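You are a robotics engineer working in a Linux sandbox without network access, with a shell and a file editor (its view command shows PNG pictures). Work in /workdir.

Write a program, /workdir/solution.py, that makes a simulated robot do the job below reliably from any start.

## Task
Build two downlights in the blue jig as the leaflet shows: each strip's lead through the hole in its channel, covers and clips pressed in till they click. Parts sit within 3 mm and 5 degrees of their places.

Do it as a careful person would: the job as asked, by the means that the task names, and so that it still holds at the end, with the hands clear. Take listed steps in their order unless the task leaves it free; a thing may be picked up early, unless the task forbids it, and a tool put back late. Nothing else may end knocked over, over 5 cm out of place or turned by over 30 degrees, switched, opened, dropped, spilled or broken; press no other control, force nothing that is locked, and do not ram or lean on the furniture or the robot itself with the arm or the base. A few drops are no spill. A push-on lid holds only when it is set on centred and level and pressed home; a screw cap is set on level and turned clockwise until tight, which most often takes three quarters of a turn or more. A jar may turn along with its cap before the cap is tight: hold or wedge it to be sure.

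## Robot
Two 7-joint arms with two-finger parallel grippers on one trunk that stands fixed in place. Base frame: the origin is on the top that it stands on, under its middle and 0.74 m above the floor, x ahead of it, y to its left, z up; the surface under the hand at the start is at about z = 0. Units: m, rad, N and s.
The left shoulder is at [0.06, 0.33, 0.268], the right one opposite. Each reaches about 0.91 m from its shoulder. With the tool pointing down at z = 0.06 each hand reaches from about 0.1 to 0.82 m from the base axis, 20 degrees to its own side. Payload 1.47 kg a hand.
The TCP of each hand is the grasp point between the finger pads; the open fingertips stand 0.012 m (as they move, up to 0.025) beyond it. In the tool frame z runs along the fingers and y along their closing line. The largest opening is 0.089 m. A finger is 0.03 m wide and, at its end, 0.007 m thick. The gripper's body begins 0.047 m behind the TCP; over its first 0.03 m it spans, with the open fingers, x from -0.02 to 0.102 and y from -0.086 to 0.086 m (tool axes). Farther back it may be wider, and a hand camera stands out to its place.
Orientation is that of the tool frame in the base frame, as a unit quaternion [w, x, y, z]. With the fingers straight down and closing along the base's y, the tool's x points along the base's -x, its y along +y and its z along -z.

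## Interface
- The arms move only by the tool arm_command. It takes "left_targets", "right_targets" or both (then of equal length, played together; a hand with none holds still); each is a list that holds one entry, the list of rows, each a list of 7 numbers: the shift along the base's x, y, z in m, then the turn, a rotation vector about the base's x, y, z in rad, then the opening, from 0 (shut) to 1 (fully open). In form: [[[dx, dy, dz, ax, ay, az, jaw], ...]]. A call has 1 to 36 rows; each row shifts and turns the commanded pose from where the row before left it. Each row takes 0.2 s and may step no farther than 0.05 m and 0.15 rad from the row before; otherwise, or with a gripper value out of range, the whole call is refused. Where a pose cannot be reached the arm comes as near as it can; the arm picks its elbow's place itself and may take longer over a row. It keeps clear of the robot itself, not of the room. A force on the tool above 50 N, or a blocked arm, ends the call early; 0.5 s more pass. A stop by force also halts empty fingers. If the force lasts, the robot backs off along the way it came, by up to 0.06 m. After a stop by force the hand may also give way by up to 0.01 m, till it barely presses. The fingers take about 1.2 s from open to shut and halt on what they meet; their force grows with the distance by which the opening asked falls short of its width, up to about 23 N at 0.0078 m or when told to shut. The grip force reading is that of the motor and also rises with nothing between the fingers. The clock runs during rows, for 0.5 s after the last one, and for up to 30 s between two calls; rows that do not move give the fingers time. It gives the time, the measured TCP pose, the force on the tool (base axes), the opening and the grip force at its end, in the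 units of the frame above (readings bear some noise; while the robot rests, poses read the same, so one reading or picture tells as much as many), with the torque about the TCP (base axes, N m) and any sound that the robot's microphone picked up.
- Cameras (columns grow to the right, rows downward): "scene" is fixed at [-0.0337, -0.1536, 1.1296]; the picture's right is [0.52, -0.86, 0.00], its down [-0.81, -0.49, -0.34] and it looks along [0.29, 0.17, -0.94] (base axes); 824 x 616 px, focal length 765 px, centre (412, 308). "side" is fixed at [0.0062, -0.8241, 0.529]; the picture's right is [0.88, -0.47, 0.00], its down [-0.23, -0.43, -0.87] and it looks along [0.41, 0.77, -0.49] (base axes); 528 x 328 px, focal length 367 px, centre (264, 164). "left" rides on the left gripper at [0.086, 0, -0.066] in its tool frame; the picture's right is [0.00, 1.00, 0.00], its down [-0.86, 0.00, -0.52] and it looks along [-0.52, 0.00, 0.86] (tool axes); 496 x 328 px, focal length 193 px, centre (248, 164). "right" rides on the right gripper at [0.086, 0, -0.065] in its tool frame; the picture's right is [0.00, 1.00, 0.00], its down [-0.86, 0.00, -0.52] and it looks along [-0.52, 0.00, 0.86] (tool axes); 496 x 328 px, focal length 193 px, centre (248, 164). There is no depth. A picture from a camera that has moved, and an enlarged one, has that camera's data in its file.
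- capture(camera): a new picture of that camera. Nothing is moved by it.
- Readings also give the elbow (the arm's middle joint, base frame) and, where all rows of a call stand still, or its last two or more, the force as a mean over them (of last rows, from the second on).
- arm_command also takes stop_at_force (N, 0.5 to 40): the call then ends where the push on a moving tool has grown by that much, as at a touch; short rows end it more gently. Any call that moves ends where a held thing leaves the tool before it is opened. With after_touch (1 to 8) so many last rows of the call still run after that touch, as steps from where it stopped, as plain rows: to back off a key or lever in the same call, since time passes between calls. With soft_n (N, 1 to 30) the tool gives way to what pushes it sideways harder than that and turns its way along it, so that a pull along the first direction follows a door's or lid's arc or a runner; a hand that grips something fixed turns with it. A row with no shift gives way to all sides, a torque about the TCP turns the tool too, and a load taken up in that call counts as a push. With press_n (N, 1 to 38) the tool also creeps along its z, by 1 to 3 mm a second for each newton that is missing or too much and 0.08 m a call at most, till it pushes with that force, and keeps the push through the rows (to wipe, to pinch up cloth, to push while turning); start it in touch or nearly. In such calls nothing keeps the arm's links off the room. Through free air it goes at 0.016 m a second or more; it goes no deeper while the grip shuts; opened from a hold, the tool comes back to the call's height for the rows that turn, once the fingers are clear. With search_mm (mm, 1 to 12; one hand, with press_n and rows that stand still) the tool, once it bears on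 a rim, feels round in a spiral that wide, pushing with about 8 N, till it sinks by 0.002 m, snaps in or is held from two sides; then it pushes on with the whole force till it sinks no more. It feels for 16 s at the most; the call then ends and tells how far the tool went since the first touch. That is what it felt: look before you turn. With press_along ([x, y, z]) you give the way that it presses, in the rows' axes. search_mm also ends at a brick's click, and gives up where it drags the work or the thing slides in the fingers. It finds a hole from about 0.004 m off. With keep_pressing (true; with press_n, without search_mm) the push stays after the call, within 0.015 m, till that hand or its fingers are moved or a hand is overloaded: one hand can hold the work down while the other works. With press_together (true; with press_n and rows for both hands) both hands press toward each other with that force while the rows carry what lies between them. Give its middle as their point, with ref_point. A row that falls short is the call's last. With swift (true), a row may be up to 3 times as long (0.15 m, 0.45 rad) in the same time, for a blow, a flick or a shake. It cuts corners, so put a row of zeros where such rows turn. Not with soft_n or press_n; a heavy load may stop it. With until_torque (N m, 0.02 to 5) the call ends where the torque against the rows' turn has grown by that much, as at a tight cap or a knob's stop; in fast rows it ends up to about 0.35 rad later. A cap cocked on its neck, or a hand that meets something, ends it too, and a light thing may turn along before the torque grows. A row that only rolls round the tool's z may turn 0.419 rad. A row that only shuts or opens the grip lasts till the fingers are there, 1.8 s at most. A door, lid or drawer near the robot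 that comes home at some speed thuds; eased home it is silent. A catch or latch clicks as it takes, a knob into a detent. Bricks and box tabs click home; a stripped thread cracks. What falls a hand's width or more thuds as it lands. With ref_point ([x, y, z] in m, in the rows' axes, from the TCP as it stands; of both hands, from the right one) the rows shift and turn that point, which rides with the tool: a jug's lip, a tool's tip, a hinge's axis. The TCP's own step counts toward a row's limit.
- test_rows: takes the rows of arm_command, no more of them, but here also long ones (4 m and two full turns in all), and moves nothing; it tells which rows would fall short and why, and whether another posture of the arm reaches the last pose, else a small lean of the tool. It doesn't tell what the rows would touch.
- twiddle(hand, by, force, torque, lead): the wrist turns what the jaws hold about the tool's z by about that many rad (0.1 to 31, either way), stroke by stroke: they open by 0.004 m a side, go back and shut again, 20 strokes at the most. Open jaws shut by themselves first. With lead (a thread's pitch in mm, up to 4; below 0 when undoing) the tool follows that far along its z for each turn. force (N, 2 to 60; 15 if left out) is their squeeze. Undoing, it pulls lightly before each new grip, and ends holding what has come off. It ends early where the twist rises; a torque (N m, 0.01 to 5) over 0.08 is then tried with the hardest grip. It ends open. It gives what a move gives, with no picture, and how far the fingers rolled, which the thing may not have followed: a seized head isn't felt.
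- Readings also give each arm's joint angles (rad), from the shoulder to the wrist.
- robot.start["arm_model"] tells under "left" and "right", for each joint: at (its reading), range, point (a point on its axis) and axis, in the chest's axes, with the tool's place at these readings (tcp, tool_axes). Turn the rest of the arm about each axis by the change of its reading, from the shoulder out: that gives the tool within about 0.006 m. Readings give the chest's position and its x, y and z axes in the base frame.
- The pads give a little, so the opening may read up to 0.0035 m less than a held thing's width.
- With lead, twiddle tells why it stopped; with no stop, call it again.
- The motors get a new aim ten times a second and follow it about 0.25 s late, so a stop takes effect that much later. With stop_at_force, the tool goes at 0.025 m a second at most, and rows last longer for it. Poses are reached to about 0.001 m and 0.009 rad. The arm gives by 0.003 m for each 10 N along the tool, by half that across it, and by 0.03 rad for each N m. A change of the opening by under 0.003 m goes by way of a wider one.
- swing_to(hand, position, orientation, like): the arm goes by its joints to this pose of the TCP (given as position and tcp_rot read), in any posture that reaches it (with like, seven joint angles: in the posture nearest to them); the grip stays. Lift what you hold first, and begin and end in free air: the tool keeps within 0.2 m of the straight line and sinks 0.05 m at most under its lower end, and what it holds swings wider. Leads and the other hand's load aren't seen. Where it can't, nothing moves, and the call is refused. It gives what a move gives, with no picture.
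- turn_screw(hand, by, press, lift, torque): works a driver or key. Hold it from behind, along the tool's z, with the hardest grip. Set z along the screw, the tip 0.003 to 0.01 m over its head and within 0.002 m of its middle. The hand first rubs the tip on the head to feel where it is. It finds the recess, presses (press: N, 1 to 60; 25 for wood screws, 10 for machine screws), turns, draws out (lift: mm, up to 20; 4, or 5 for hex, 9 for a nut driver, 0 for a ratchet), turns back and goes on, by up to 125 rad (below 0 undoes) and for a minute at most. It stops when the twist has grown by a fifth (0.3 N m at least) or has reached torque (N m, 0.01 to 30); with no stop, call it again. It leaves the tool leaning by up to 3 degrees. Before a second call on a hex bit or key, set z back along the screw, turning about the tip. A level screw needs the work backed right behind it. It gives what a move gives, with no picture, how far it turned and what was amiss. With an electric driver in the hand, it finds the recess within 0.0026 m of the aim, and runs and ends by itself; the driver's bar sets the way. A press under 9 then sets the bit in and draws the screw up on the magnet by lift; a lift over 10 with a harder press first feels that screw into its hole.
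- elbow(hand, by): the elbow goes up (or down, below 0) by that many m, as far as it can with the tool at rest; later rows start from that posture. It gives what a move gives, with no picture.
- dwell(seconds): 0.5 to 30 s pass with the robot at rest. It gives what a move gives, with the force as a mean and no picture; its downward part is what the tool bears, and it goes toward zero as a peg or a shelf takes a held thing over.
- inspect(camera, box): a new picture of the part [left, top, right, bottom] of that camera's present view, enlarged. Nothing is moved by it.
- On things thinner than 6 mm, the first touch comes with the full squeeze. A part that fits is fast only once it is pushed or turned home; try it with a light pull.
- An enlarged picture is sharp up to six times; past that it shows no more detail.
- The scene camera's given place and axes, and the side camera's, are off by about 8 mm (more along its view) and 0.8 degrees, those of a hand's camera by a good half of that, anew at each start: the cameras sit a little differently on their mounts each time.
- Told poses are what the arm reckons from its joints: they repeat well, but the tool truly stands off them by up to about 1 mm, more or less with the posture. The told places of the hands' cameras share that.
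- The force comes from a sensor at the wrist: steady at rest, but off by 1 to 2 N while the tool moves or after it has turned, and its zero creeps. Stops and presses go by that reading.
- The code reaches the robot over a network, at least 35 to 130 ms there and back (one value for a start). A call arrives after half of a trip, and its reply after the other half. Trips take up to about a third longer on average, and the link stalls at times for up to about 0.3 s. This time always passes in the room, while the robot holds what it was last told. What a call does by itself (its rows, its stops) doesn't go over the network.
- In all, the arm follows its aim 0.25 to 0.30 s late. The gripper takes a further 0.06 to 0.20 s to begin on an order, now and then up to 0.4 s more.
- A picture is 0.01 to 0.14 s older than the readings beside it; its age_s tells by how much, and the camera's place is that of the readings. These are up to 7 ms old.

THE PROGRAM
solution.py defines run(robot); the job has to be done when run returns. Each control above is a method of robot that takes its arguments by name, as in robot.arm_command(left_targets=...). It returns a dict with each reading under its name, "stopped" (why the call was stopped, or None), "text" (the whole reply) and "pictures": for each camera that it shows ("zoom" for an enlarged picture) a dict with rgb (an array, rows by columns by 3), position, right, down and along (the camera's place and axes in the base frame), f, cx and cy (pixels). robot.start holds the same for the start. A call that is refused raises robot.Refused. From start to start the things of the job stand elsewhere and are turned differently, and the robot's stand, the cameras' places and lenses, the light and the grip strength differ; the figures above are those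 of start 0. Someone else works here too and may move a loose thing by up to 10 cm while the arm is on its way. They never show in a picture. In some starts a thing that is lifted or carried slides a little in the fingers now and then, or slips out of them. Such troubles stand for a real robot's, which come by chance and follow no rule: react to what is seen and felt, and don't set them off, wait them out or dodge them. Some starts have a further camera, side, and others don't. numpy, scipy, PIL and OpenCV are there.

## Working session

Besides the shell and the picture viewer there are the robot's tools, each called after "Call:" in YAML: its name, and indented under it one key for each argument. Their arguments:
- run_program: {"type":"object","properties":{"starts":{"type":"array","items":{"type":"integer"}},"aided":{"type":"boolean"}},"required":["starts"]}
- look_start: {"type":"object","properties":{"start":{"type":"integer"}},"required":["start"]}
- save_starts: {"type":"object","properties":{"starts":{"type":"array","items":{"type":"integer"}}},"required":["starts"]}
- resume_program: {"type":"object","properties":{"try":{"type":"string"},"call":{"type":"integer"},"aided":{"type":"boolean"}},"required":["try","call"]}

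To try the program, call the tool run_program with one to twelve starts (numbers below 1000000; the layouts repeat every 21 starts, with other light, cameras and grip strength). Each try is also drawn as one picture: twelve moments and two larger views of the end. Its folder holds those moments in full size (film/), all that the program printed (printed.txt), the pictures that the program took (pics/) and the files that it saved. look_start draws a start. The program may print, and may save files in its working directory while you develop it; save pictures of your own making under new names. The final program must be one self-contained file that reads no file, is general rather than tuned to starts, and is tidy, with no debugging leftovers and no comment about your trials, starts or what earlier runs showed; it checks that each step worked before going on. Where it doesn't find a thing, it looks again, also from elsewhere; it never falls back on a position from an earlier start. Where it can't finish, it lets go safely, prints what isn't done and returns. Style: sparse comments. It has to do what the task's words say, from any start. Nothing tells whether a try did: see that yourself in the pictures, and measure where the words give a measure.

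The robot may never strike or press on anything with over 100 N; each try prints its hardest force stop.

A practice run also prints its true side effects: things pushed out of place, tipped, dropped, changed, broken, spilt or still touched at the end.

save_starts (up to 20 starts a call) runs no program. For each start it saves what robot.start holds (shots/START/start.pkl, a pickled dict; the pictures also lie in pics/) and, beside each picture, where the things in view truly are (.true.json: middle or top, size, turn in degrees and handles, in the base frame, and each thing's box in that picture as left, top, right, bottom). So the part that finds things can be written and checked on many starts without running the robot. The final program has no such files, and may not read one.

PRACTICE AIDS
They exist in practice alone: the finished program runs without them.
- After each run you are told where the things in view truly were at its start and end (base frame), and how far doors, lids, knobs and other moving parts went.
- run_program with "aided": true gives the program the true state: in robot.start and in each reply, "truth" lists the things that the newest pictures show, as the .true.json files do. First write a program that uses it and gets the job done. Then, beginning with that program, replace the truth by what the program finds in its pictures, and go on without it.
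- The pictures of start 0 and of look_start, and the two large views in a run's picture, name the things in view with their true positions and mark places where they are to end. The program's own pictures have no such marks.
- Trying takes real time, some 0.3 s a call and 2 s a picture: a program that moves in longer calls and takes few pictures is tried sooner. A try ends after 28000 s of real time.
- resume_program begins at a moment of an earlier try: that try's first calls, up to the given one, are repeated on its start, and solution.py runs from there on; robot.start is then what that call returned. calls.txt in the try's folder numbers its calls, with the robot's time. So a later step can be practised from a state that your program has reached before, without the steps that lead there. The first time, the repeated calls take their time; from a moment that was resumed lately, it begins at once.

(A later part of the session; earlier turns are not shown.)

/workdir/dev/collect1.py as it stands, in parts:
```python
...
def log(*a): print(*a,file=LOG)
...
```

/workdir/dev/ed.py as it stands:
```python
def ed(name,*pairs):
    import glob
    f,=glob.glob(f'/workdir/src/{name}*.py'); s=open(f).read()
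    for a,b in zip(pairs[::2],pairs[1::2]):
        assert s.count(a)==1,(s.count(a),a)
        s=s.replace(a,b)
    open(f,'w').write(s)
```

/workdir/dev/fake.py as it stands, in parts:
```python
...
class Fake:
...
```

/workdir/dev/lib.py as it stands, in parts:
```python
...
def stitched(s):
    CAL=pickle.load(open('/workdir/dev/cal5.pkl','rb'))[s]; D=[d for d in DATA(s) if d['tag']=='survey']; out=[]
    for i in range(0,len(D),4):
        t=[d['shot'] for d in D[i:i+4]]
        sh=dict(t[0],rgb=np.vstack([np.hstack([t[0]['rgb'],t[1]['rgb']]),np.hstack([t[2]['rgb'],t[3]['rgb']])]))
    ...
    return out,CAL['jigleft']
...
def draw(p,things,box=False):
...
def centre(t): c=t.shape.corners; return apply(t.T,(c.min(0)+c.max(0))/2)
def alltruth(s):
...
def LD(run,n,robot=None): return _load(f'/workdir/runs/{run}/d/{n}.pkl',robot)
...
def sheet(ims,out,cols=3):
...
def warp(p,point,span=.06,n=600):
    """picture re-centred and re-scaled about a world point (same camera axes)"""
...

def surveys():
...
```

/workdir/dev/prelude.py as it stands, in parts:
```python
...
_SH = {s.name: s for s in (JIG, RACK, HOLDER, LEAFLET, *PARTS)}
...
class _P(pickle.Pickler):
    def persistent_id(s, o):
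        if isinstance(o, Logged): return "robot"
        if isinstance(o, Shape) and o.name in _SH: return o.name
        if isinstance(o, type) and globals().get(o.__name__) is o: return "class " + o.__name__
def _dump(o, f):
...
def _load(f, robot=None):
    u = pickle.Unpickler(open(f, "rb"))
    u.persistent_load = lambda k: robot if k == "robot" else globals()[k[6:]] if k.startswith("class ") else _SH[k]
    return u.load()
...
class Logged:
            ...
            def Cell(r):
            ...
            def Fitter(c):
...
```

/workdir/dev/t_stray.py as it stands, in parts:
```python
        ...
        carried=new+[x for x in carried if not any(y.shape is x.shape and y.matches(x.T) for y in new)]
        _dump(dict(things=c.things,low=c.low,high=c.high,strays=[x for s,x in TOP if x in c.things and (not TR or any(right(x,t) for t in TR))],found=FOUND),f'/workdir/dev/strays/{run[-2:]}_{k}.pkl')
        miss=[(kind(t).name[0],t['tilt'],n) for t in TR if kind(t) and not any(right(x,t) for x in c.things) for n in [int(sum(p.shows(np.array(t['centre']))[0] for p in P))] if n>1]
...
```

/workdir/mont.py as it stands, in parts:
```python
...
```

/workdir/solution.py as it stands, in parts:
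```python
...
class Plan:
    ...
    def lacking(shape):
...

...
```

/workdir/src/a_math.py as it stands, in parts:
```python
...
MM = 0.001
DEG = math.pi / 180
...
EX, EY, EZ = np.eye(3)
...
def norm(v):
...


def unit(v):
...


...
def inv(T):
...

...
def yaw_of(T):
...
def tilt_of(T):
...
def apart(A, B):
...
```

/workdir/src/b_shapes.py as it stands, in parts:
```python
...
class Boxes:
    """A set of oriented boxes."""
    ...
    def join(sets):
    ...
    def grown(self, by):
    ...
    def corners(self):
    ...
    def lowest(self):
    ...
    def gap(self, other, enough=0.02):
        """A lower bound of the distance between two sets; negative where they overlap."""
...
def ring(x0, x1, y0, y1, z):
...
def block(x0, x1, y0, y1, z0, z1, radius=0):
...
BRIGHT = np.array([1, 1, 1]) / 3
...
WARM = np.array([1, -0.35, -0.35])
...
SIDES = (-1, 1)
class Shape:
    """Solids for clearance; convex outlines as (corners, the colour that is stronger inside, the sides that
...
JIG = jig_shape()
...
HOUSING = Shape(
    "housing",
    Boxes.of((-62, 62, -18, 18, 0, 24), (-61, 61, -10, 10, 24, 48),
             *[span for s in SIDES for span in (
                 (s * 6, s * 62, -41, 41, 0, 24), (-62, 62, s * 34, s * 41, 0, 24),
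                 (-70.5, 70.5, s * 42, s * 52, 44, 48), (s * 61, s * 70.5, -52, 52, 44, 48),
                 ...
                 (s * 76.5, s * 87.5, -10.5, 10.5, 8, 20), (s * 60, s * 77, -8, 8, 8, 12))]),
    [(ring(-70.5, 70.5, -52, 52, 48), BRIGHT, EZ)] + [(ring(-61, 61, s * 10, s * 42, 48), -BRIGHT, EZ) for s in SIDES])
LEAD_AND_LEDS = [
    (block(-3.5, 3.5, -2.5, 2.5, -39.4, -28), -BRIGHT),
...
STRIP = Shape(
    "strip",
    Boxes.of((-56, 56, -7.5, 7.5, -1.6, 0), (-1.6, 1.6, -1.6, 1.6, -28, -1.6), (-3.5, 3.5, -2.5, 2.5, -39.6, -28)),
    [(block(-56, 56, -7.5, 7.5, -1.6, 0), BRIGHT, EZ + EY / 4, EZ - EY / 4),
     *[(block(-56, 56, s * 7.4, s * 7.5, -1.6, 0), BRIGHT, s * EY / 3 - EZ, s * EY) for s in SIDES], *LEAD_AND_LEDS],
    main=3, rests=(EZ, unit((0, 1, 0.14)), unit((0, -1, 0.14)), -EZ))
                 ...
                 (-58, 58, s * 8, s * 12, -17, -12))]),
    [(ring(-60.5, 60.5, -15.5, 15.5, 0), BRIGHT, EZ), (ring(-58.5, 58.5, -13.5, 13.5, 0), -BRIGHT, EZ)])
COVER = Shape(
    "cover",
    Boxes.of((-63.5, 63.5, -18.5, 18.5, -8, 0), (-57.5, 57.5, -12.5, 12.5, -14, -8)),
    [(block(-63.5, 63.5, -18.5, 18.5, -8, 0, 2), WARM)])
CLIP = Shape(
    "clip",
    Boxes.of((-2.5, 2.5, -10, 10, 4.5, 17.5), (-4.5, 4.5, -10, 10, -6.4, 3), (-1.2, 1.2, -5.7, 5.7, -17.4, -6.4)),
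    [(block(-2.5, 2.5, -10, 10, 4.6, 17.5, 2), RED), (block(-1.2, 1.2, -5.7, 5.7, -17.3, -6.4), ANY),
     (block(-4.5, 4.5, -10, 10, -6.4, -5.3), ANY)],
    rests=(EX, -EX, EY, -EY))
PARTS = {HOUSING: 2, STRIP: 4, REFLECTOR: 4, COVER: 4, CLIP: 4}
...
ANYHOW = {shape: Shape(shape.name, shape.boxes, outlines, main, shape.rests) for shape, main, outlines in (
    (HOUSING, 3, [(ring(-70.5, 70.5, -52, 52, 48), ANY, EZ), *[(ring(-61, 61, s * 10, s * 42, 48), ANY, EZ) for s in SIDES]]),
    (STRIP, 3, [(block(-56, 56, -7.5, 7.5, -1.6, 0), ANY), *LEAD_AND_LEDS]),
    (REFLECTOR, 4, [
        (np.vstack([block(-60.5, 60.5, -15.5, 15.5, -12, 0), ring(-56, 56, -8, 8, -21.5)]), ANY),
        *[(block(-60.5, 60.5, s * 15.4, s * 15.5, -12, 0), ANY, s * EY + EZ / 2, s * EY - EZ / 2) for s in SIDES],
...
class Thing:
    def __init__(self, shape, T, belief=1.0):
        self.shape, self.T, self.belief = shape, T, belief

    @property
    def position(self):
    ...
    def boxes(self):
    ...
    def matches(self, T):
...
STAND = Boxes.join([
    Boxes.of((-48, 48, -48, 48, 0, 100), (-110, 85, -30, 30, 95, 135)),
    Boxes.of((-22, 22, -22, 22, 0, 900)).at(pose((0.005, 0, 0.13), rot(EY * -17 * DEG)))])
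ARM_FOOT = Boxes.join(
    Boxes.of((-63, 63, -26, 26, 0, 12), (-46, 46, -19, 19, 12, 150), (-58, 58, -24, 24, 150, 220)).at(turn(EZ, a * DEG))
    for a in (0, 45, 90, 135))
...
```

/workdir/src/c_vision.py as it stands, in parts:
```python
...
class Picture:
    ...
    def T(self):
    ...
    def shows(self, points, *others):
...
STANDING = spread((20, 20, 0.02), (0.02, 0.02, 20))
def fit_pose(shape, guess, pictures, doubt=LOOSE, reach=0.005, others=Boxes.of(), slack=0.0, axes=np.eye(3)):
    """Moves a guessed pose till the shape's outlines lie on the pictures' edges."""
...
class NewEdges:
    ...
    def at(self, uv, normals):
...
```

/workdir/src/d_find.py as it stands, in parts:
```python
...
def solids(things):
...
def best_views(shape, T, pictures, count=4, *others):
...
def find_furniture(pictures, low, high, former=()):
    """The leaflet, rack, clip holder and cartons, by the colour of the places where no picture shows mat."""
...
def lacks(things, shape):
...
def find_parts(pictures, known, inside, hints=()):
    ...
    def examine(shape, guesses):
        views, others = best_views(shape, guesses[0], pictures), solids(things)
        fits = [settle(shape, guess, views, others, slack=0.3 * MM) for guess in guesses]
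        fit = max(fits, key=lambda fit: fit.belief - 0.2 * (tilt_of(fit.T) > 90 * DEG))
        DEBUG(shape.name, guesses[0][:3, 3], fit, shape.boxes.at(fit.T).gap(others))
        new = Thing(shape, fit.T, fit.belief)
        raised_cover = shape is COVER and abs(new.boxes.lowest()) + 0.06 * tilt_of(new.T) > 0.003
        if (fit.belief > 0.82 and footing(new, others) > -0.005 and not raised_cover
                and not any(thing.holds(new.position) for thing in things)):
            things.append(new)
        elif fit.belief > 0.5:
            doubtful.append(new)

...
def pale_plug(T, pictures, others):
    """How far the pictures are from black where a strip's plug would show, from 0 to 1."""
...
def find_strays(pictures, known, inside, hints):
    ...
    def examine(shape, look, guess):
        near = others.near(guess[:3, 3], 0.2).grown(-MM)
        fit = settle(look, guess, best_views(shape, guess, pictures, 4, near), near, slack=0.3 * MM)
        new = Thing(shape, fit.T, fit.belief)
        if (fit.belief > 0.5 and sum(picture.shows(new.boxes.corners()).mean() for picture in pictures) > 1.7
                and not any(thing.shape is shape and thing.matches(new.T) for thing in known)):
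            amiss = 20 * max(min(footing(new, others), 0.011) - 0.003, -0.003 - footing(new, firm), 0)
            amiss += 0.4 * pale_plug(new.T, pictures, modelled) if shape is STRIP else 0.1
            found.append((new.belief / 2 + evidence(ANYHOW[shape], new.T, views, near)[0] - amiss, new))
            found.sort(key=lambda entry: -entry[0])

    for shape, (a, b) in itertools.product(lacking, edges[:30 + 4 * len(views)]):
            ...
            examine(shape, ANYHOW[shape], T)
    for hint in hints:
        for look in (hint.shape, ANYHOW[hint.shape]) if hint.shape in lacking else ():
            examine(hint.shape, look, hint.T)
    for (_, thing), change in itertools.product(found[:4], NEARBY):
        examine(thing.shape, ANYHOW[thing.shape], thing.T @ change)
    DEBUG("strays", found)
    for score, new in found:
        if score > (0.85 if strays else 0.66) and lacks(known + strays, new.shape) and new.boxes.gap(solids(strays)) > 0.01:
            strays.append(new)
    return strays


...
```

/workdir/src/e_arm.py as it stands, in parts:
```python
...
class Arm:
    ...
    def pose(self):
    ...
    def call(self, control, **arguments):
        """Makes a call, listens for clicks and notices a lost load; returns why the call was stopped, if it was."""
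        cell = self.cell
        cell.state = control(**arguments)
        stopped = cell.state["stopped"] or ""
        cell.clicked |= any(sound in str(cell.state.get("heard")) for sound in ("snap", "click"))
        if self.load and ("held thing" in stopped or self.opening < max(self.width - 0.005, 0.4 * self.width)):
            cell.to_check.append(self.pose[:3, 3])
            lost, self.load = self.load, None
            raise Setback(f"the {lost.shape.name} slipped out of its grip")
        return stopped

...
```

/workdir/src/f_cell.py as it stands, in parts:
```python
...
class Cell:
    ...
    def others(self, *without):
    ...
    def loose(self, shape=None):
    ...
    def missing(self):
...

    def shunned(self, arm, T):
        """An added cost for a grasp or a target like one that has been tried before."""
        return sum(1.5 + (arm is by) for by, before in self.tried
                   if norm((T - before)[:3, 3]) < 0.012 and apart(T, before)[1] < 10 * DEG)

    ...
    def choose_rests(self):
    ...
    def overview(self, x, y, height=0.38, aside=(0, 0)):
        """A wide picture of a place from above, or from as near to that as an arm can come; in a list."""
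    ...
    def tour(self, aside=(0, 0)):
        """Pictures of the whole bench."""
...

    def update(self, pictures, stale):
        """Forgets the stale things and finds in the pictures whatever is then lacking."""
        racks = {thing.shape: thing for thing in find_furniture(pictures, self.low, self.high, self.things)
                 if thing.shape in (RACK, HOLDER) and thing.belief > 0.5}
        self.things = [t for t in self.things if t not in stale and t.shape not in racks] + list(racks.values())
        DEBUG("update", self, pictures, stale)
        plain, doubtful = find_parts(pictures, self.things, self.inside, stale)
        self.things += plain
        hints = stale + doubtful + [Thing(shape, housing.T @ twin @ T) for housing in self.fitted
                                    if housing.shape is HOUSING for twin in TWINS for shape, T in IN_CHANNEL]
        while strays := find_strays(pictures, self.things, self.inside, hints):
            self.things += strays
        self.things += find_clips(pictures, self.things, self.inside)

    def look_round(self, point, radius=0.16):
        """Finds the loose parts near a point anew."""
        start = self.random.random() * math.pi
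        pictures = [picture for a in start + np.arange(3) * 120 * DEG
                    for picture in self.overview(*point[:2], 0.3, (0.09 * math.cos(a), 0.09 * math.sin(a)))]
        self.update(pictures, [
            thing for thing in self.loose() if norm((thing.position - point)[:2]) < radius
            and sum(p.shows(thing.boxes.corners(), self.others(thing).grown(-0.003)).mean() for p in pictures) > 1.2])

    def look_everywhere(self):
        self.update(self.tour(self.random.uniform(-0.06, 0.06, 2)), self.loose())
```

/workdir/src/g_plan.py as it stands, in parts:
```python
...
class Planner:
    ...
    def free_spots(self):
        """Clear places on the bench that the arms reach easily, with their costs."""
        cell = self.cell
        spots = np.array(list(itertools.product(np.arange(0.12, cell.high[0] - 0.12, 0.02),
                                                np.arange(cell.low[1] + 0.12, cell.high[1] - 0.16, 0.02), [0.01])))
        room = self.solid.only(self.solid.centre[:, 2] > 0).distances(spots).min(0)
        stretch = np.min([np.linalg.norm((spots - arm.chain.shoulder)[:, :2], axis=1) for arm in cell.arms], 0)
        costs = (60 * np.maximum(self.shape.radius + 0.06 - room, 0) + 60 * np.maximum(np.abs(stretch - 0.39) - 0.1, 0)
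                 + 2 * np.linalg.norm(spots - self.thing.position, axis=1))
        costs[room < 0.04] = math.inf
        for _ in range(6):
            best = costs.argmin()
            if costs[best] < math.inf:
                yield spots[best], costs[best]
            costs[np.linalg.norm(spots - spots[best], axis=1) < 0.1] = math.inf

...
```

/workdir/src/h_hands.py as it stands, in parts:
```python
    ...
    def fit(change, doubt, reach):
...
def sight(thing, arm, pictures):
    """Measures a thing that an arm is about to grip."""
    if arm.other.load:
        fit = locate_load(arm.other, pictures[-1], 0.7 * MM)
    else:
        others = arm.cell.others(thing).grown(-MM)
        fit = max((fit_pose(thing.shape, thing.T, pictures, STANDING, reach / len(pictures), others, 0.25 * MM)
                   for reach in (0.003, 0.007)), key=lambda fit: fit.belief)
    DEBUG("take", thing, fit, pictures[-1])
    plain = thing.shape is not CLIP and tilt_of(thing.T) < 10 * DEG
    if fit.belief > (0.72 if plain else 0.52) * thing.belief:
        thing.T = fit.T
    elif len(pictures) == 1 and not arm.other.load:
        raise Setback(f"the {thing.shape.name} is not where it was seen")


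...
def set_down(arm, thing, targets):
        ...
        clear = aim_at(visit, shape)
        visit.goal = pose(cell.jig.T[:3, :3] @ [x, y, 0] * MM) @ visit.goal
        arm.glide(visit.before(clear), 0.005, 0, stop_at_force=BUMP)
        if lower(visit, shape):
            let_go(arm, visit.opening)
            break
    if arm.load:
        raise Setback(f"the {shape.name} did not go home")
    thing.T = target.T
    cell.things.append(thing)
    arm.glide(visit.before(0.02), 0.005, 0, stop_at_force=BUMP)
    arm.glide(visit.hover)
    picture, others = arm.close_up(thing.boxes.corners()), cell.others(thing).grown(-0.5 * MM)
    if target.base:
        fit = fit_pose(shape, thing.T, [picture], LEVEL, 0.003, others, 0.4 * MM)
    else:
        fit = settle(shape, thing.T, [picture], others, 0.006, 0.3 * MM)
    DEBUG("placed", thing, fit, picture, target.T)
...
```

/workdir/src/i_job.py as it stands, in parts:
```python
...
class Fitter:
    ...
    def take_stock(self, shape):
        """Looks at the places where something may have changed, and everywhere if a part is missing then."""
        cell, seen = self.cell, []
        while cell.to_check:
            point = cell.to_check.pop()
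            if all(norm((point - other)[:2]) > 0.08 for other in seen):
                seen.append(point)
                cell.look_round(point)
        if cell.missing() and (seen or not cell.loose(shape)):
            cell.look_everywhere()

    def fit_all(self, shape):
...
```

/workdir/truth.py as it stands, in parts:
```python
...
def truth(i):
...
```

```bash
cd /workdir && cat dev/ed.py dev/lib.py | cut -c1-200 && sed -n 1,60p src/c_vision.py && sed -n 176,220p src/c_vision.py && grep -h "slipped" runs/01[23]*/log.txt | wc -l
```

```text
def ed(name,*pairs):
    import glob
    f,=glob.glob(f'/workdir/src/{name}*.py'); s=open(f).read()
    for a,b in zip(pairs[::2],pairs[1::2]):
        assert s.count(a)==1,(s.count(a),a)
        s=s.replace(a,b)
    open(f,'w').write(s)
import glob,pickle,sys,time
sys.path.insert(0,'/workdir')
for _f in sorted(glob.glob('/workdir/src/*.py')): exec(compile(open(_f).read(),_f,'exec'))
from mont import mont
from truth import truth
np.set_printoptions(precision=4,suppress=True,linewidth=170,legacy="1.25")
def START(i): return pickle.load(open(f'/workdir/shots/{i}/start.pkl','rb'))
def DATA(s): return pickle.load(open(f'/workdir/runs/005_start{s}/data.pkl','rb'))
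S5=[21,23,25,26,27,28,30,32,33,36,37,38]
def screen(d): return Boxes.join([palm_boxes(.089),finger_boxes(.089)]).at(d['tool'])
def stitched(s):
    CAL=pickle.load(open('/workdir/dev/cal5.pkl','rb'))[s]; D=[d for d in DATA(s) if d['tag']=='survey']; out=[]
    for i in range(0,len(D),4):
        t=[d['shot'] for d in D[i:i+4]]
        sh=dict(t[0],rgb=np.vstack([np.hstack([t[0]['rgb'],t[1]['rgb']]),np.hstack([t[2]['rgb'],t[3]['rgb']])]))
        p=Picture(sh,CAL[D[i]['hand']],screen(D[i])); p.d=D[i]; out.append(p)
    return out,CAL['jigleft']
def DEBUG(*a): pass
def draw(p,things,box=False):
    im=np.clip(p.rgb,0,255).astype('u1')[...,::-1].copy()
    for t in things:
        if box or not t.shape.outlines:
            for c in t.boxes.corners().reshape(-1,8,3):
                if (p.local(c)[:,2]>0.01).all():
                    u=(p.project(c)*16).astype(int)
                    for i in range(8):
                        for k in (1,2,4):
                            if not i&k: cv2.line(im,tuple(u[i].tolist()),tuple(u[i|k].tolist()),(0,255,255),1,cv2.LINE_AA,4)
        else:
            for u in p.project(outline_points(t.shape,t.T,p,p.screen)[0]): cv2.circle(im,(int(u[0]*16),int(u[1]*16)),10,(255,0,255),-1,cv2.LINE_AA,4)
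    return im
def centre(t): c=t.shape.corners; return apply(t.T,(c.min(0)+c.max(0))/2)
def alltruth(s):
    T={}
    for d in DATA(s):
        for t in d['truth'] or []: T[(t['name'],tuple(np.round(t['centre'],2)))]=t
    return list(T.values())
def crop(p,pts,things=(),w=480,border=15,box=False):
    q=p.around(np.array(pts),border); lo=(p.middle-q.middle).round().astype(int); k=w/max(q.size)
    q.rgb=cv2.resize(p.rgb[lo[1]:lo[1]+q.size[1],lo[0]:lo[0]+q.size[0]],None,fx=k,fy=k,interpolation=cv2.INTER_CUBIC); q.f=p.f*k; q.middle=(q.middle+.5)*k-.5; q.size=np.array(q.rgb.shape[1::-1])
    return draw(q,things,box)
_p=open('/workdir/dev/prelude.py').read(); exec(_p[_p.index('_SH ='):_p.index('_CELL = ')])
def LD(run,n,robot=None): return _load(f'/workdir/runs/{run}/d/{n}.pkl',robot)
def shown(run,n,w=480,border=25,guess=False):
    d=LD(run,n); t=Thing(d['shape'],d['guess' if guess else 'T']); im=crop(d['picture'],t.boxes.corners(),[t],w,border)
    cv2.putText(im,f"{run[-8:]} #{n} {d['tag']}",(3,14),0,.5,(0,255,255),1); return im
def sheet(ims,out,cols=3):
    H=max(i.shape[0] for i in ims); W_=max(i.shape[1] for i in ims); rows=-(-len(ims)//cols); S=np.zeros((rows*H,cols*W_,3),'u1')
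    for k,i in enumerate(ims): S[k//cols*H:k//cols*H+i.shape[0],k%cols*W_:k%cols*W_+i.shape[1]]=i
    cv2.imwrite(out,S)
def warp(p,point,span=.06,n=600):
    """picture re-centred and re-scaled about a world point (same camera axes)"""
    q=copy.copy(p); z=p.local(point)[2]; q.f=n*z/span; k=q.f/p.f; u=p.project(point)
    q.rgb=cv2.warpAffine(p.rgb,np.array([[k,0,n/2-k*u[0]],[0,k,n/2-k*u[1]]]),(n,n),flags=cv2.INTER_CUBIC); q.middle=k*(p.middle-u)+n/2; q.size=np.array([n,n]); return q

def surveys():
    import os
    for s in S5: yield f'005_start{s}',stitched(s)[0],*pickle.load(open('/workdir/dev/worlds.pkl','rb'))[s][:2]
    for f in sorted(glob.glob('/workdir/runs/*/d/1.pkl')):
        run=f.split('/')[-3]
        try: d=LD(run,1)
        except Exception: continue
        if len(d.get('pictures',()))>=8: yield run,d['pictures'],d['low'],d['high']
def _set(s,d):
    if 'T' in d: d['correction']=inv(d['told'])@d.pop('T')
    d.setdefault('details',[]); s.__dict__.update(d)
Picture.__setstate__=_set
class Logged: pass


# ---------------------------------------------------------------- pictures and outline fitting

class Picture:
    """One picture with its camera's pose, the gripper's solids that stand in its way, and enlarged details."""

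    def __init__(self, shot, correction, screen):
        self.rgb = np.ascontiguousarray(shot["rgb"], np.uint8)
        self.f, self.middle = shot["f"], np.array([shot["cx"], shot["cy"]]) - 0.5
        self.size = np.array(self.rgb.shape[1::-1])
        self.told, self.correction = camera_pose(shot), correction
        self.screen, self.details = screen, []

    @property
    def T(self):
        return self.told @ self.correction

    @property
    def eye(self):
        return self.T[:3, 3]

    def local(self, points):
        return (points - self.eye) @ self.T[:3, :3]

    def project(self, points):
        c = self.local(points)
        return c[..., :2] * (self.f / np.maximum(c[..., 2:], 0.005)) + self.middle

    def frames(self, uv, border=2):
        return ((uv >= border) & (uv < self.size - 1 - border)).all(-1)

    def shows(self, points, *others):
        points = np.reshape(points, (-1, 3))
        return self.frames(self.project(points)) & ~Boxes.join([self.screen, *others]).hide(self.eye, points)

    def rays(self, uv):
        d = (np.asarray(uv) - self.middle) / self.f @ self.T[:3, :2].T + self.T[:3, 2]
        return d / np.linalg.norm(d, axis=-1, keepdims=True)

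    def ground(self, uv, height=0.0):
        rays = self.rays(uv)
        return self.eye + rays * (height - self.eye[2]) / np.minimum(rays[..., 2:], -0.01)

    def around(self, points, border):
        """The part of the picture round some points, smoothed."""
        uv = self.project(points)
        low = np.clip(uv.min(0) - border, 0, self.size - 8).astype(int)
        high = np.clip(uv.max(0) + border, low + 8, self.size).astype(int)
        part = copy.copy(self)
        part.rgb = cv2.GaussianBlur(self.rgb[low[1]:high[1], low[0]:high[0]].astype(np.float32), (0, 0), 0.7)
        part.middle, part.size = self.middle - low, high - low
        return part


def camera_pose(shot):
    u, _, v = np.linalg.svd(np.array([shot["right"], shot["down"], shot["along"]]).T)
    return pose(shot["position"], u @ v)



def doubled(x, y):
    return np.stack([x * x - y * y, 2 * x * y], -1)


def normals_of(lines):
    run = lines[:, -1:] - lines[:, :1] + 1e-9
    return run[..., ::-1] * [1, -1] / np.linalg.norm(run, axis=-1, keepdims=True)


class NewEdges:
    """A picture's edges, as vectors at twice their angle; those of the known solids are dimmed."""

    def __init__(self, picture, known):
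        self.picture = picture
        lines = cv2.createLineSegmentDetector().detect(picture.rgb[..., 0].copy())[0]
        self.segments = np.reshape([] if lines is None else lines, (-1, 2, 2))
        smooth = cv2.GaussianBlur(picture.rgb.astype(np.float32), (0, 0), 1.0)
        gx, gy = (cv2.Sobel(smooth, cv2.CV_32F, *order, scale=1 / 8) for order in ((1, 0), (0, 1)))
        self.field = doubled(gx, gy).sum(2) / ((gx * gx + gy * gy).sum(2) + 20)[..., None]
        pairs = [(i, i + bit) for bit in (1, 2, 4) for i in range(8) if not i & bit]
        a, b = known.corners().reshape(-1, 8, 3)[:, pairs].reshape(-1, 2, 3).transpose(1, 0, 2)
        count = (np.linalg.norm(b - a, axis=1) / 0.008 + 1).astype(int)
        step = np.repeat((b - a) / count[:, None], count, 0)
        points = np.repeat(a, count, 0) + step * np.concatenate([np.arange(n) + 0.5 for n in count])[:, None]
        seen = picture.frames(picture.project(points))
        seen[seen] = ~known.grown(-0.7 * MM).hide(picture.eye, points[seen])
        if seen.any():
            uv = picture.project(points[seen, None] + np.linspace(-0.6, 0.6, 31)[:, None] * step[seen, None])
            normals = normals_of(uv)
            uv = np.hstack([uv + aside * normals for aside in np.arange(-3.5, 4, 0.7)]).round()
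            u, v = uv[picture.frames(uv, 0) & (self.at(uv, normals) > 0)].astype(int).T
            self.field[v, u] *= 0.2

    def at(self, uv, normals):
        found = sample(self.field, uv)
        agreement = (found * doubled(normals[..., 0], normals[..., 1])).sum(-1)
        return np.maximum(4 * agreement - 3 * np.hypot(found[..., 0], found[..., 1]), 0)

    def along(self, lines):
        uv = self.picture.project(lines)
        return self.at(uv, normals_of(uv)) * self.picture.frames(uv)


class Plan:
13
```

```bash
cd /workdir && cat > /tmp/e1.py <<'EOF'
exec(open('/workdir/dev/ed.py').read())
ed('b_','''    def __init__(self, shape, T, belief=1.0):
        self.shape, self.T, self.belief = shape, T, belief
''','''    """A shape at a pose; look is the shape whose outlines it was found by."""

    def __init__(self, shape, T, belief=1.0, look=None):
        self.shape, self.T, self.belief, self.look = shape, T, belief, look or shape
''')
ed('d_','''        new = Thing(shape, fit.T, fit.belief)
        if (fit.belief > 0.5 and''','''        new = Thing(shape, fit.T, fit.belief, look)
        if (fit.belief > 0.5 and''',
'''        if score > (0.85 if strays else 0.66) and lacks(known + strays, new.shape) and new.boxes.gap(solids(strays)) > 0.01:
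            strays.append(new)
''','''        if (score > (0.85 if strays else 0.66) and lacks(known + strays, new.shape)
                and new.boxes.gap(solids(strays)) > 0.01):
            new.belief = min(new.belief, score)
            strays.append(new)
''')
ed('h_','''        fit = max((fit_pose(thing.shape, thing.T, pictures, STANDING, reach / len(pictures), others, 0.25 * MM)
                   for reach in (0.003, 0.007)), key=lambda fit: fit.belief)
''','''        fit = max((fit_pose(look, thing.T, pictures, STANDING, reach / len(pictures), others, 0.25 * MM)
                   for look in {thing.shape, thing.look} for reach in (0.003, 0.007)), key=lambda fit: fit.belief)
''','''    plain = thing.shape is not CLIP and tilt_of(thing.T) < 10 * DEG
''','''    plain = thing.look is thing.shape is not CLIP and tilt_of(thing.T) < 10 * DEG
''','''    thing.T = target.T
    cell.things.append(thing)''','''    thing.T, thing.look = target.T, shape
    cell.things.append(thing)''')
ed('e_','''        cell = self.cell
        cell.state = control(**arguments)
''','''        cell, start = self.cell, self.pose
        cell.state = control(**arguments)
''','''            cell.to_check.append(self.pose[:3, 3])
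''','''            back = (start - self.pose)[:3, 3]
            cell.to_check.append(self.pose[:3, 3] + back * 0.07 / max(norm(back), 0.07))
''')
ed('f_','''    def shunned(self''','''    def unsure(self):
        return [thing for thing in self.loose() if thing.look is not thing.shape and thing.belief < 0.8]

    def shunned(self''','''    def update(self, pictures, stale):
        """Forgets the stale things and finds in the pictures whatever is then lacking."""
''','''    def update(self, pictures, suspects):
        """Forgets the suspect things whose places the pictures show, and finds whatever is then lacking."""
        stale = [thing for thing in suspects if sum(
            picture.shows(thing.boxes.corners(), self.others(thing).grown(-0.003)).mean() for picture in pictures) > 1.2]
''','''    def look_round(self, point, radius=0.16):
        """Finds the loose parts near a point anew."""
        start = self.random.random() * math.pi
        pictures = [picture for a in start + np.arange(3) * 120 * DEG
                    for picture in self.overview(*point[:2], 0.3, (0.09 * math.cos(a), 0.09 * math.sin(a)))]
        self.update(pictures, [
            thing for thing in self.loose() if norm((thing.position - point)[:2]) < radius
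            and sum(p.shows(thing.boxes.corners(), self.others(thing).grown(-0.003)).mean() for p in pictures) > 1.2])

    def look_everywhere(self):
        self.update(self.tour(self.random.uniform(-0.06, 0.06, 2)), self.loose())
''','''    def look_round(self, point, count=3, aside=0.09, height=0.3):
        """Finds the loose parts near a point anew."""
        bearings = (self.random.random() + np.arange(count)) * 2 * math.pi / count
        pictures = [picture for a in bearings
                    for picture in self.overview(*point[:2], height, (aside * math.cos(a), aside * math.sin(a)))]
        self.update(pictures, [thing for thing in self.loose() if norm((thing.position - point)[:2]) < 0.2])

    def look_everywhere(self):
        """Tours the bench, looks closer at unsure finds, and under the housings' rims if a part is still missing."""
        self.update(self.tour(self.random.uniform(-0.06, 0.06, 2)), self.loose())
        for thing in self.unsure():
            self.look_round(thing.position)
        if self.missing():
            self.look_round(self.jig.position, 8, 0.18, 0.26)
''')
ed('i_','''        if cell.missing() and (seen or not cell.loose(shape)):''','''        if (cell.missing() or cell.unsure()) and (seen or not cell.loose(shape)):''')
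EOF
python3 /tmp/e1.py
cat >> dev/lib.py <<'EOF'
def _sett(s,d): d.setdefault('look',d['shape']); s.__dict__.update(d)
Thing.__setstate__=_sett
EOF
python3 - <<'EOF'
import re
p='/workdir/dev/prelude.py'; s=open(p).read()
s=s.replace('''        if isinstance(o, Shape) and o.name in _SH: return o.name
''','''        if isinstance(o, Shape) and o.name in _SH: return o.name if _SH[o.name] is o else "any " + o.name
''').replace('''if k.startswith("class ") else _SH[k]''','''if k.startswith("class ") else ANYHOW[_SH[k[4:]]] if k.startswith("any ") else _SH[k]''')
open(p,'w').write(s)
EOF
cat > dev/t_survey.py <<'EOF'
"""regression of the initial survey: t_survey.py a|b"""
exec(open('/workdir/dev/lib.py').read())
def DEBUG(tag,*a):
    if tag=='strays': L.append(' '.join(f"{x.shape.name[0]}{s*100:.0f}t{tilt_of(x.T)/DEG:.0f}" for s,x in a[0][:1]))
W=pickle.load(open('/workdir/dev/worlds.pkl','rb'))
half=int(sys.argv[1]); only=sys.argv[2:]
for i,(run,P,lo,hi) in enumerate(surveys()):
    if (only and run not in only) or (not only and i%2!=half): continue
    s=int(run.split('start')[1]); L=[]; t0=time.time()
    c=Cell.__new__(Cell); c.low,c.high,c.fitted=lo,hi,[]
    if run.startswith('005'):
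        c.things=[Thing(JIG,stitched(s)[1]),Thing(Shape("stand",Boxes.join([STAND]+[ARM_FOOT.at(pose((.06,y,0))) for y in (-.33,.33)])),pose())]+find_furniture(P,lo,hi)
    else: c.things=list(LD(run,1)['things'])
    c.update(P,[])
    off=[]
    for t in (alltruth(s) if run.startswith('005') else truth(s%21) if s%21<20 else []):
        n=t['name'].split()[-1]; cand=[x for x in c.things if x.shape.name==n and x.shape in PARTS]
        if not cand or 'centre' not in t: continue
        x=min(cand,key=lambda x:norm(centre(x)-t['centre'])); e=(centre(x)-t['centre'])*1000; dt=tilt_of(x.T)/DEG-t['tilt']
        if (norm(e)>3 and run.startswith('005')) or abs(e[2])>3 or abs(dt)>7: off.append((n,e.round(),round(dt)))
    print(run,f'{time.time()-t0:.0f}s',[x.name for x in c.missing()],[(t.shape.name,round(t.belief,2)) for t in c.unsure()],'|'.join(L),off,flush=True)
EOF
cat truth.py | head -20; (timeout 560 python3 dev/t_survey.py 0 > /tmp/s0.txt 2>&1 & timeout 560 python3 dev/t_survey.py 1 > /tmp/s1.txt 2>&1; wait); cat /tmp/s0.txt /tmp/s1.txt | cut -c1-220 | sort | head -60
```

```text
import json,glob,numpy as np
def truth(i):
    out={}
    for f in glob.glob(f'/workdir/shots/{i}/pics/*.true.json'):
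        for t in json.load(open(f))['things']: out[(t['name'],tuple(t['centre']))]=t
    return list(out.values())
if __name__=='__main__':
    other={}
    for i in range(20):
        T=truth(i); s=''
        for t in T:
            c=t['centre']; n=t['name'].split()[-1]
            r=np.hypot(c[0]-.06,abs(c[1])-.33); r0=np.hypot(c[0],c[1])
            if n not in('housing','strip','reflector','cover','clip'): other.setdefault(t['name'],[]).append((i,t)); continue
            if t['tilt']!=(90 if n=='clip' else 0) or (n=='clip' and c[2]>.006): s+=f" {n}[t{t['tilt']} z{c[2]}]"
            if r<.19: s+=f" {n}(r{r:.3f} {c[0]},{c[1]},{t['yaw']:.0f})"
            if r0<.15 or c[0]>.56: s+=f" {n}<{c[0]},{c[1]}>"
        print(i,len(T),s)
    for k,v in other.items(): print(k,len(v),v[0])
005_start21 39s [] [] s99t56 []
005_start23 39s [] [] r92t0 []
005_start25 3s [] []  [('reflector', array([ 1.,  1., -3.]), 0)]
005_start26 4s [] []  []
005_start27 47s [] [] c95t0 []
005_start28 32s [] [('strip', 0.7)] s70t82 []
005_start30 4s [] []  []
005_start32 4s [] []  []
005_start33 3s [] []  []
005_start36 3s [] []  []
005_start37 3s [] []  []
005_start38 4s [] []  []
006_start2 3s [] []  []
006_start37 3s [] []  []
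006_start4 3s [] []  []
012_start21 39s [] [('cover', 0.66)] c70t0 []
012_start23 3s [] []  []
012_start26 3s [] []  []
012_start28 3s [] []  []
012_start30 3s [] []  []
012_start33 3s [] []  []
013_start22 3s [] []  []
013_start24 3s [] []  []
013_start29 2s [] []  []
013_start31 3s [] []  []
013_start34 3s [] []  []
013_start35 93s [] [('cover', 0.7), ('reflector', 0.78)] c100t9|r84t41 [('reflector', array([-0., -2.,  6.]), 41), ('cover', array([1., 0., 1.]), 9)]
013_start39 3s [] []  []
013_start40 3s [] []  []
013_start42 3s [] []  []
013_start51 3s [] []  []
014_start43 3s [] []  []
014_start46 2s [] []  []
014_start48 3s [] []  []
014_start55 2s [] []  []
014_start57 37s [] [] r84t0 []
015_start43 2s [] []  []
015_start46 3s [] []  []
015_start48 3s [] []  []
015_start55 3s [] []  []
```

```bash
cd /workdir && cat > /tmp/t.py <<'EOF'
exec(open('/workdir/dev/lib.py').read())
run=sys.argv[1]
d=LD(run,1); P=d['pictures']; ims=[]
def DEBUG(tag,*a):
    if tag=='strays':
        out=[]
        for s,x in a[0]:
            if len(out)<7 and not any(y.shape is x.shape and apart(y.T,x.T)[0]<.002 and abs(tilt_of(x.T)-tilt_of(y.T))<.05 and x.look is y.look for _,y in out): out.append((s,x))
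        for s,x in out: print(f"  {x.shape.name} {s:.2f} bel {x.belief:.2f} any {x.look is not x.shape} t{tilt_of(x.T)/DEG:.0f}",(x.position*1000).round(),round(x.boxes.lowest()*1000,1))
        print()
        s,x=out[0]
        for p in best_views(x.shape,x.T,P,3):
            ims.append(draw(warp(p,centre(x),.17,400),[Thing(ANYHOW[x.shape],x.T)]))
    elif tag in('cover','reflector') and .5<a[1].belief<.85: print(tag,(a[1].T[:3,3]*1000).round(),round(a[1].belief,2),round(tilt_of(a[1].T)/DEG))
c=Cell.__new__(Cell); c.low,c.high,c.fitted=d['low'],d['high'],[]; c.things=list(d['things']); c.update(P,[])
sheet(ims,'v/s.png',3)
EOF
python3 /tmp/t.py 013_start35 | head -50
```

```text
reflector [162. -52.  22.] 0.74 0
reflector [ 223. -226.   21.] 0.7 0
reflector [ 223. -226.   21.] 0.7 0
reflector [ 240. -150.   21.] 0.61 0
reflector [ 240. -150.   21.] 0.61 0
reflector [ 240. -150.   21.] 0.61 0
reflector [ 223. -226.   21.] 0.71 0
reflector [ 222. -226.   21.] 0.72 0
reflector [162. -52.  22.] 0.74 0
reflector [ 240. -150.   21.] 0.61 0
reflector [ 240. -150.   21.] 0.61 0
reflector [ 223. -226.   21.] 0.71 0
reflector [ 223. -226.   21.] 0.71 0
reflector [ 222. -226.   21.] 0.72 0
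cover [ 274. -302.   14.] 0.83 0
cover [159. -49.   9.] 0.57 2
cover [ 440. -329.   14.] 0.65 0
cover [ 222. -222.    3.] 0.56 27
cover [443.  -7.  14.] 0.71 0
cover [ 405. -148.   14.] 0.68 0
cover [ 405. -148.   14.] 0.68 0
cover [443.  -7.  14.] 0.71 0
cover [ 405. -148.   14.] 0.68 0
cover [ 440. -329.   14.] 0.65 0
cover [159. -49.   9.] 0.57 2
cover [443.  -7.  14.] 0.72 0
cover [ 440. -329.   14.] 0.65 0
cover [ 405. -148.   14.] 0.68 0
  cover 1.00 bel 0.86 any True t9 [443.  -6.  14.] -1.5
  cover 0.97 bel 0.71 any False t0 [443.  -7.  14.] -0.0
  reflector 0.97 bel 0.84 any True t0 [ 222. -226.   21.] -0.0
  cover 0.97 bel 0.71 any True t0 [443.  -7.  14.] -0.0
  cover 0.93 bel 0.68 any False t0 [ 405. -148.   14.] -0.0
  cover 0.92 bel 0.66 any True t0 [ 405. -148.   14.] -0.0
  cover 0.92 bel 0.70 any True t0 [ 440. -329.   14.] -0.0

  reflector 0.84 bel 0.78 any True t41 [159. -48.  25.] 3.1
  reflector 0.80 bel 0.72 any True t0 [162. -52.  22.] -0.0
  reflector 0.80 bel 0.74 any False t0 [162. -52.  22.] 0.0
  reflector 0.77 bel 0.74 any True t41 [157. -49.  24.] 2.7
  reflector 0.77 bel 0.72 any True t116 [165. -60.  11.] -3.9
  reflector 0.75 bel 0.57 any True t0 [161. -50.  22.] 0.0
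  reflector 0.75 bel 0.71 any True t41 [165. -46.  25.] 3.1
```

View /workdir/v/s.png

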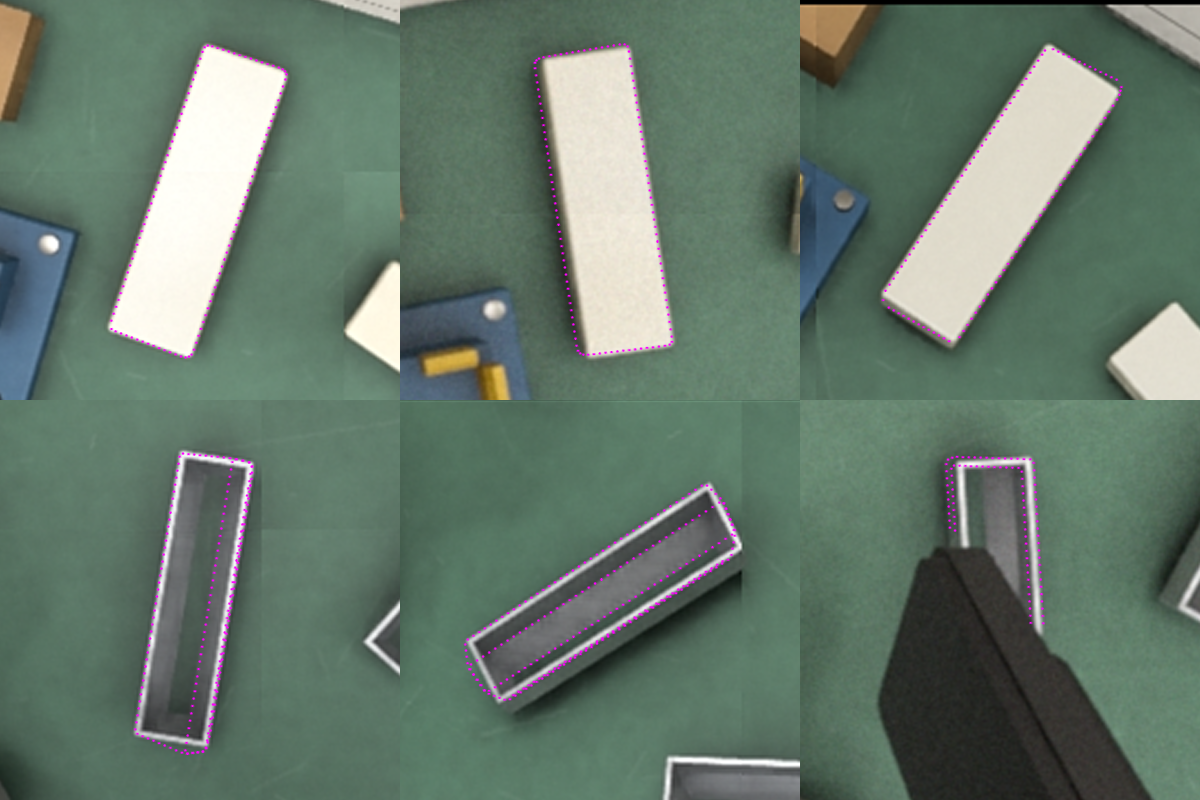

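```bash
cd /workdir && cat > /tmp/e1.py <<'EOF'
exec(open('/workdir/dev/ed.py').read())
ed('b_','''(ring(-58.5, 58.5, -13.5, 13.5, 0), -BRIGHT, EZ)])
COVER''','''(ring(-58.5, 58.5, -13.5, 13.5, 0), -BRIGHT, EZ)],
    rests=(EZ, -EZ, EY, -EY, unit((0, 9.5, 7.5)), unit((0, -9.5, 7.5))))
COVER''','''    [(block(-63.5, 63.5, -18.5, 18.5, -8, 0, 2), WARM)])''','''    [(block(-63.5, 63.5, -18.5, 18.5, -8, 0, 2), WARM)],
    rests=(EZ, -EZ, EY, -EY))''',
'''+ [(ring(-61, 61, s * 10, s * 42, 48), -BRIGHT, EZ) for s in SIDES])
LEAD''','''+ [(ring(-61, 61, s * 10, s * 42, 48), -BRIGHT, EZ) for s in SIDES])
LEAD''')
ed('d_','''            amiss += 0.4 * pale_plug(new.T, pictures, modelled) if shape is STRIP else 0.1
''','''            amiss += 0.4 * pale_plug(new.T, pictures, modelled) if shape is STRIP else 0.1
            lean = math.acos(min(max(new.T[2, :3] @ up for up in shape.rests), 1))
            amiss += 0.15 * (lean > 4 * DEG and new.boxes.gap(others) > 0.005)
''')
EOF
python3 /tmp/e1.py; cat ts.sh; (timeout 560 python3 dev/t_survey.py 0 013_start35 005_start28 005_start21 > /tmp/s0.txt 2>&1 & timeout 560 python3 dev/t_survey.py 1 012_start21 005_start23 005_start27 014_start57 > /tmp/s1.txt 2>&1; wait); cat /tmp/s0.txt /tmp/s1.txt | cut -c1-220 | sort | head -60
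```

```text
python3 dev/t_stray.py 43 46 > /tmp/o1 2>&1 & python3 dev/t_stray.py 48 55 > /tmp/o2 2>&1; wait; cat /tmp/o1 /tmp/o2 | cut -c1-${1:-170}
005_start21 38s [] [] s99t56 []
005_start23 38s [] [] r92t0 []
005_start27 47s [] [] c95t0 []
005_start28 32s [] [('strip', 0.7)] s70t82 []
012_start21 37s [] [('cover', 0.66)] c70t0 []
013_start35 93s [] [('cover', 0.7), ('reflector', 0.72)] c97t0|r80t0 []
014_start57 36s [] [] r84t0 []
```

```bash
cd /workdir && ls dev/strays | tr '\n' ' ' && cat > dev/t_plan.py <<'EOF'
"""planner on found strays: t_plan.py half | names"""
_src=open('/workdir/dev/fake.py').read(); exec(_src[:_src.index("if __name__")])
import os
files=sorted(os.listdir('/workdir/dev/strays'))
if sys.argv[1] in '01': files=[f for f in files if hash(int(f[:2])//2+int(f[:2]))%2==int(sys.argv[1])]
else: files=[a+'.pkl' for a in sys.argv[1:]]
done=[]
_adv=Fitter.advance
def advance(self,shape):
    if not self.cell.loose(shape): OUT.append('OK'); raise KeyboardInterrupt
    if len(OUT)>12: OUT.append('LOOP'); raise KeyboardInterrupt
    _adv(self,shape)
Fitter.advance=advance
for f in files:
    n=len(_load('/workdir/dev/strays/'+f)['strays'])
    for i in range(n):
        d=_load('/workdir/dev/strays/'+f); x=d['strays'][i]; s=int(f[:2])
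        if any(k==s and y.shape is x.shape and y.matches(x.T) for k,y in done): continue
        if tilt_of(x.T)<3*DEG and abs(x.boxes.lowest())<.002: continue
        done.append((s,Thing(x.shape,x.T)))
        r=Fake(s%21); r.w={}; c=Cell(r); c.low,c.high=d['low'],d['high']; c.things=list(d['things']); c.jig=next(t for t in c.things if t.shape is JIG)
        c.fitted=[t for t in c.things if t.shape is HOUSING and abs(t.position[2]-.03)<.004 and tilt_of(t.T)<3*DEG and t is not x]
        order=list(PARTS)
        if x.shape is not HOUSING and len(c.fitted)<2: continue
        c.things=[t for t in c.things if t is x or t in c.fitted or t.shape not in order[:order.index(x.shape)+1] or t.boxes.gap(x.boxes)<.003 and t.shape is not x.shape]
        c.choose_rests(); OUT=[]; t0=time.time(); J=inv(c.jig.T)@x.T
        head=f"{f[:-4]} {x.shape.name} t{tilt_of(x.T)/DEG:.0f} p{math.asin(abs(x.T[2,0]))/DEG:.0f} {(J[:3,3]*1000).round()} y{yaw_of(J)/DEG%180:.0f}"
        Cell.missing=Cell.unsure=lambda c:[]
        try: Fitter(c).fit_all(x.shape)
        except KeyboardInterrupt: pass
        print(head,f'{time.time()-t0:.0f}s',' '.join(OUT),flush=True)
EOF
(timeout 570 python3 dev/t_plan.py 0 > /tmp/s0.txt 2>&1 & timeout 570 python3 dev/t_plan.py 1 > /tmp/s1.txt 2>&1; wait); cat /tmp/s0.txt /tmp/s1.txt | grep -v "^Trying" | cut -c1-200 | head -90
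```

```text
23_94.pkl 26_55.pkl 29_8.pkl 30_5.pkl 33_88.pkl 34_29.pkl 42_103.pkl 43_1.pkl 43_10.pkl 43_11.pkl 43_12.pkl 43_2.pkl 43_3.pkl 43_4.pkl 43_5.pkl 43_6.pkl 43_7.pkl 43_8.pkl 43_9.pkl 46_1.pkl 46_10.pkl 46_11.pkl 46_2.pkl 46_3.pkl 46_4.pkl 46_5.pkl 46_6.pkl 46_7.pkl 46_8.pkl 46_9.pkl 48_1.pkl 48_10.pkl 48_11.pkl 48_2.pkl 48_3.pkl 48_4.pkl 48_5.pkl 48_6.pkl 48_7.pkl 48_8.pkl 48_9.pkl 51_37.pkl 55_1.pkl 55_10.pkl 55_11.pkl 55_12.pkl 55_2.pkl 55_3.pkl 55_4.pkl 55_5.pkl 55_6.pkl 55_7.pkl 55_8.pkl 55_9.pkl 23_94 reflector t175 p0 [43.  1. 10.] y1 0s no reflector can be taken
43_1 strip t46 p0 [-7. 88. 84.] y94 1s stL5.0w2 stR0.9 OK
43_10 strip t0 p0 [ 10.  73. 117.] y129 1s reR5.2w32>aside coR0.1>aside stL0.1 OK
43_10 reflector t53 p0 [  1. -46.  96.] y44 1s reR5.1w32>aside coL0.1>aside reL0.0 OK
43_11 cover t89 p0 [-133. -127.   19.] y125 1s coL2.8w14>aside coR0.0 OK
43_12 cover t0 p0 [147. -21.  31.] y6 0s coL0.1 OK
43_2 reflector t50 p0 [ -41. -259.   20.] y15 0s reR3.5 OK
43_4 strip t72 p5 [-179.  -46.   15.] y149 1s stL2.6w2 stR1.1 OK
43_5 reflector t0 p0 [ -6. -18.  99.] y61 0s reR0.0 OK
43_6 strip t46 p0 [ -9. 100.  84.] y63 2s coL0.0>aside stL5.0w2 stR0.5 OK
43_7 cover t2 p0 [  8.  14. 114.] y82 0s coR0.0 OK
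43_8 cover t1 p0 [ 47. -41.  91.] y44 0s coR0.0 OK
48_1 strip t180 p0 [-39. -72.  79.] y124 1s stL2.5w5 stR1.3 OK
48_10 cover t11 p10 [  23. -431.   24.] y18 1s coR0.9 OK
48_3 cover t2 p1 [ 4. 20. 92.] y139 0s coL0.0 OK
48_4 strip t48 p48 [ 184. -203.   44.] y123 1s coL0.0>aside stR1.7 OK
48_7 strip t35 p35 [ 183. -224.   37.] y119 1s coL0.0>aside stR1.0 OK
51_37 strip t1 p0 [-0. 39. 56.] y0 0s OK
55_11 strip t166 p14 [-191. -310.   15.] y30 0s stR2.5w5 stL1.5 OK
55_11 reflector t52 p0 [-126. -216.   20.] y178 1s reL2.6w32>aside reR0.0 OK
55_3 cover t17 p17 [ -10. -184.   32.] y45 0s coR0.1 OK
55_3 reflector t17 p0 [  24. -207.   24.] y117 3s reL4.8 OK
55_9 strip t79 p3 [138.  21.  29.] y171 1s stL2.3w2 stR1.1 OK
26_55 strip t78 p0 [190. 219.  18.] y98 1s stL4.4w2 stR1.9 OK
33_88 strip t102 p2 [100. 134.  10.] y151 0s stL2.2w2 stR1.5 OK
34_29 strip t180 p0 [ 0. 40. 57.] y180 0s stL2.5w5 stR1.5 OK
42_103 reflector t1 p0 [ -9. -66.  99.] y8 0s reR0.1 OK
46_1 housing t20 p20 [-107.   91.   23.] y7 6s hoL2.5 OK
46_11 housing t31 p9 [  27. -143.   28.] y80 2s reL0.7>aside stL1.9>aside reR1.3>aside hoL0.2 OK
46_2 housing t21 p14 [  46. -149.   25.] y86 0s hoR0.1 OK
```

```bash
cd /workdir && cat > dev/slips.py <<'EOF'
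import glob,re,sys,numpy as np
for f in sorted(glob.glob('/workdir/runs/%s*/log.txt'%sys.argv[1])):
    L=open(f).read().split('\n'); vec=lambda s:np.array(list(map(float,s.split())))
    j=[l for l in L if ' jig [' in l]
    if not j: continue
    J=vec(re.search(r'jig \[(.*?)\]',j[0]).group(1))
    for i,l in enumerate(L):
        if 'SETBACK' in l and 'slipped' in l:
            k=max(k for k in range(i) if 'PLAN' in L[k]); mv=[x for x in L[k:i] if '  . ' in x]
            pos=lambda x:(vec(re.search(r'\[([^\[]*?)\] F',x).group(1))-J).round()
            last=max(n for n,x in enumerate(mv[:-1]) if 'swing' not in x)
            nxt=next((x for x in L[i:] if 'PLAN' in x),'')
            print(f.split('/')[-2],l.split('SETBACK')[0],l.split()[4],mv[-1].split()[3],'from',pos(mv[last]),'stop',pos(mv[-1]),'|',' '.join(x.split('stray')[1][:60] for x in L[i:i+60] if 'stray' in x)[:70])
EOF
python3 dev/slips.py '01[23]'; grep -c PLAN runs/01[23]*/log.txt | awk -F: '{s+=$2} END {print s}'
```

```text
012_start23 [498 696s]  reflector swing from [ 106. -481.  155.] stop [ 22.  20. 164.] | 
012_start26 [635 791s]  clip arm_c from [-128.   98.   50.] stop [-128.   98.   82.] | 
012_start26 [768 1045s]  clip swing from [189.  24. 142.] stop [  12. -215.  142.] | 
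012_start30 [126 144s]  strip swing from [  4.  18. 174.] stop [165. 312. 177.] | 
012_start33 [489 658s]  strip swing from [  9. 252. 174.] stop [  3. -37. 175.] | 
013_start24 [605 830s]  clip arm_c from [-191. -125.  142.] stop [-131. -206.   44.] | 
013_start24 [678 958s]  clip arm_c from [-150.   66.   50.] stop [-150.   66.  146.] | 
013_start29 [286 290s]  housing arm_c from [-130.  397.   87.] stop [-129.  397.  105.] | 
013_start34 [201 224s]  strip swing from [160. 264. 174.] stop [  6.  94. 176.] | 
013_start40 [555 709s]  cover swing from [ 120. -286.  146.] stop [ 54.  30. 160.] | 
013_start42 [627 805s]  reflector swing from [ -98. -259.  155.] stop [ -4. -52. 168.] | 
013_start42 [848 999s]  reflector swing from [-100. -209.  155.] stop [ -3.  78. 170.] | 
013_start51 [241 294s]  strip arm_c from [165. 345. 174.] stop [  1.  39. 131.] | 
296
```

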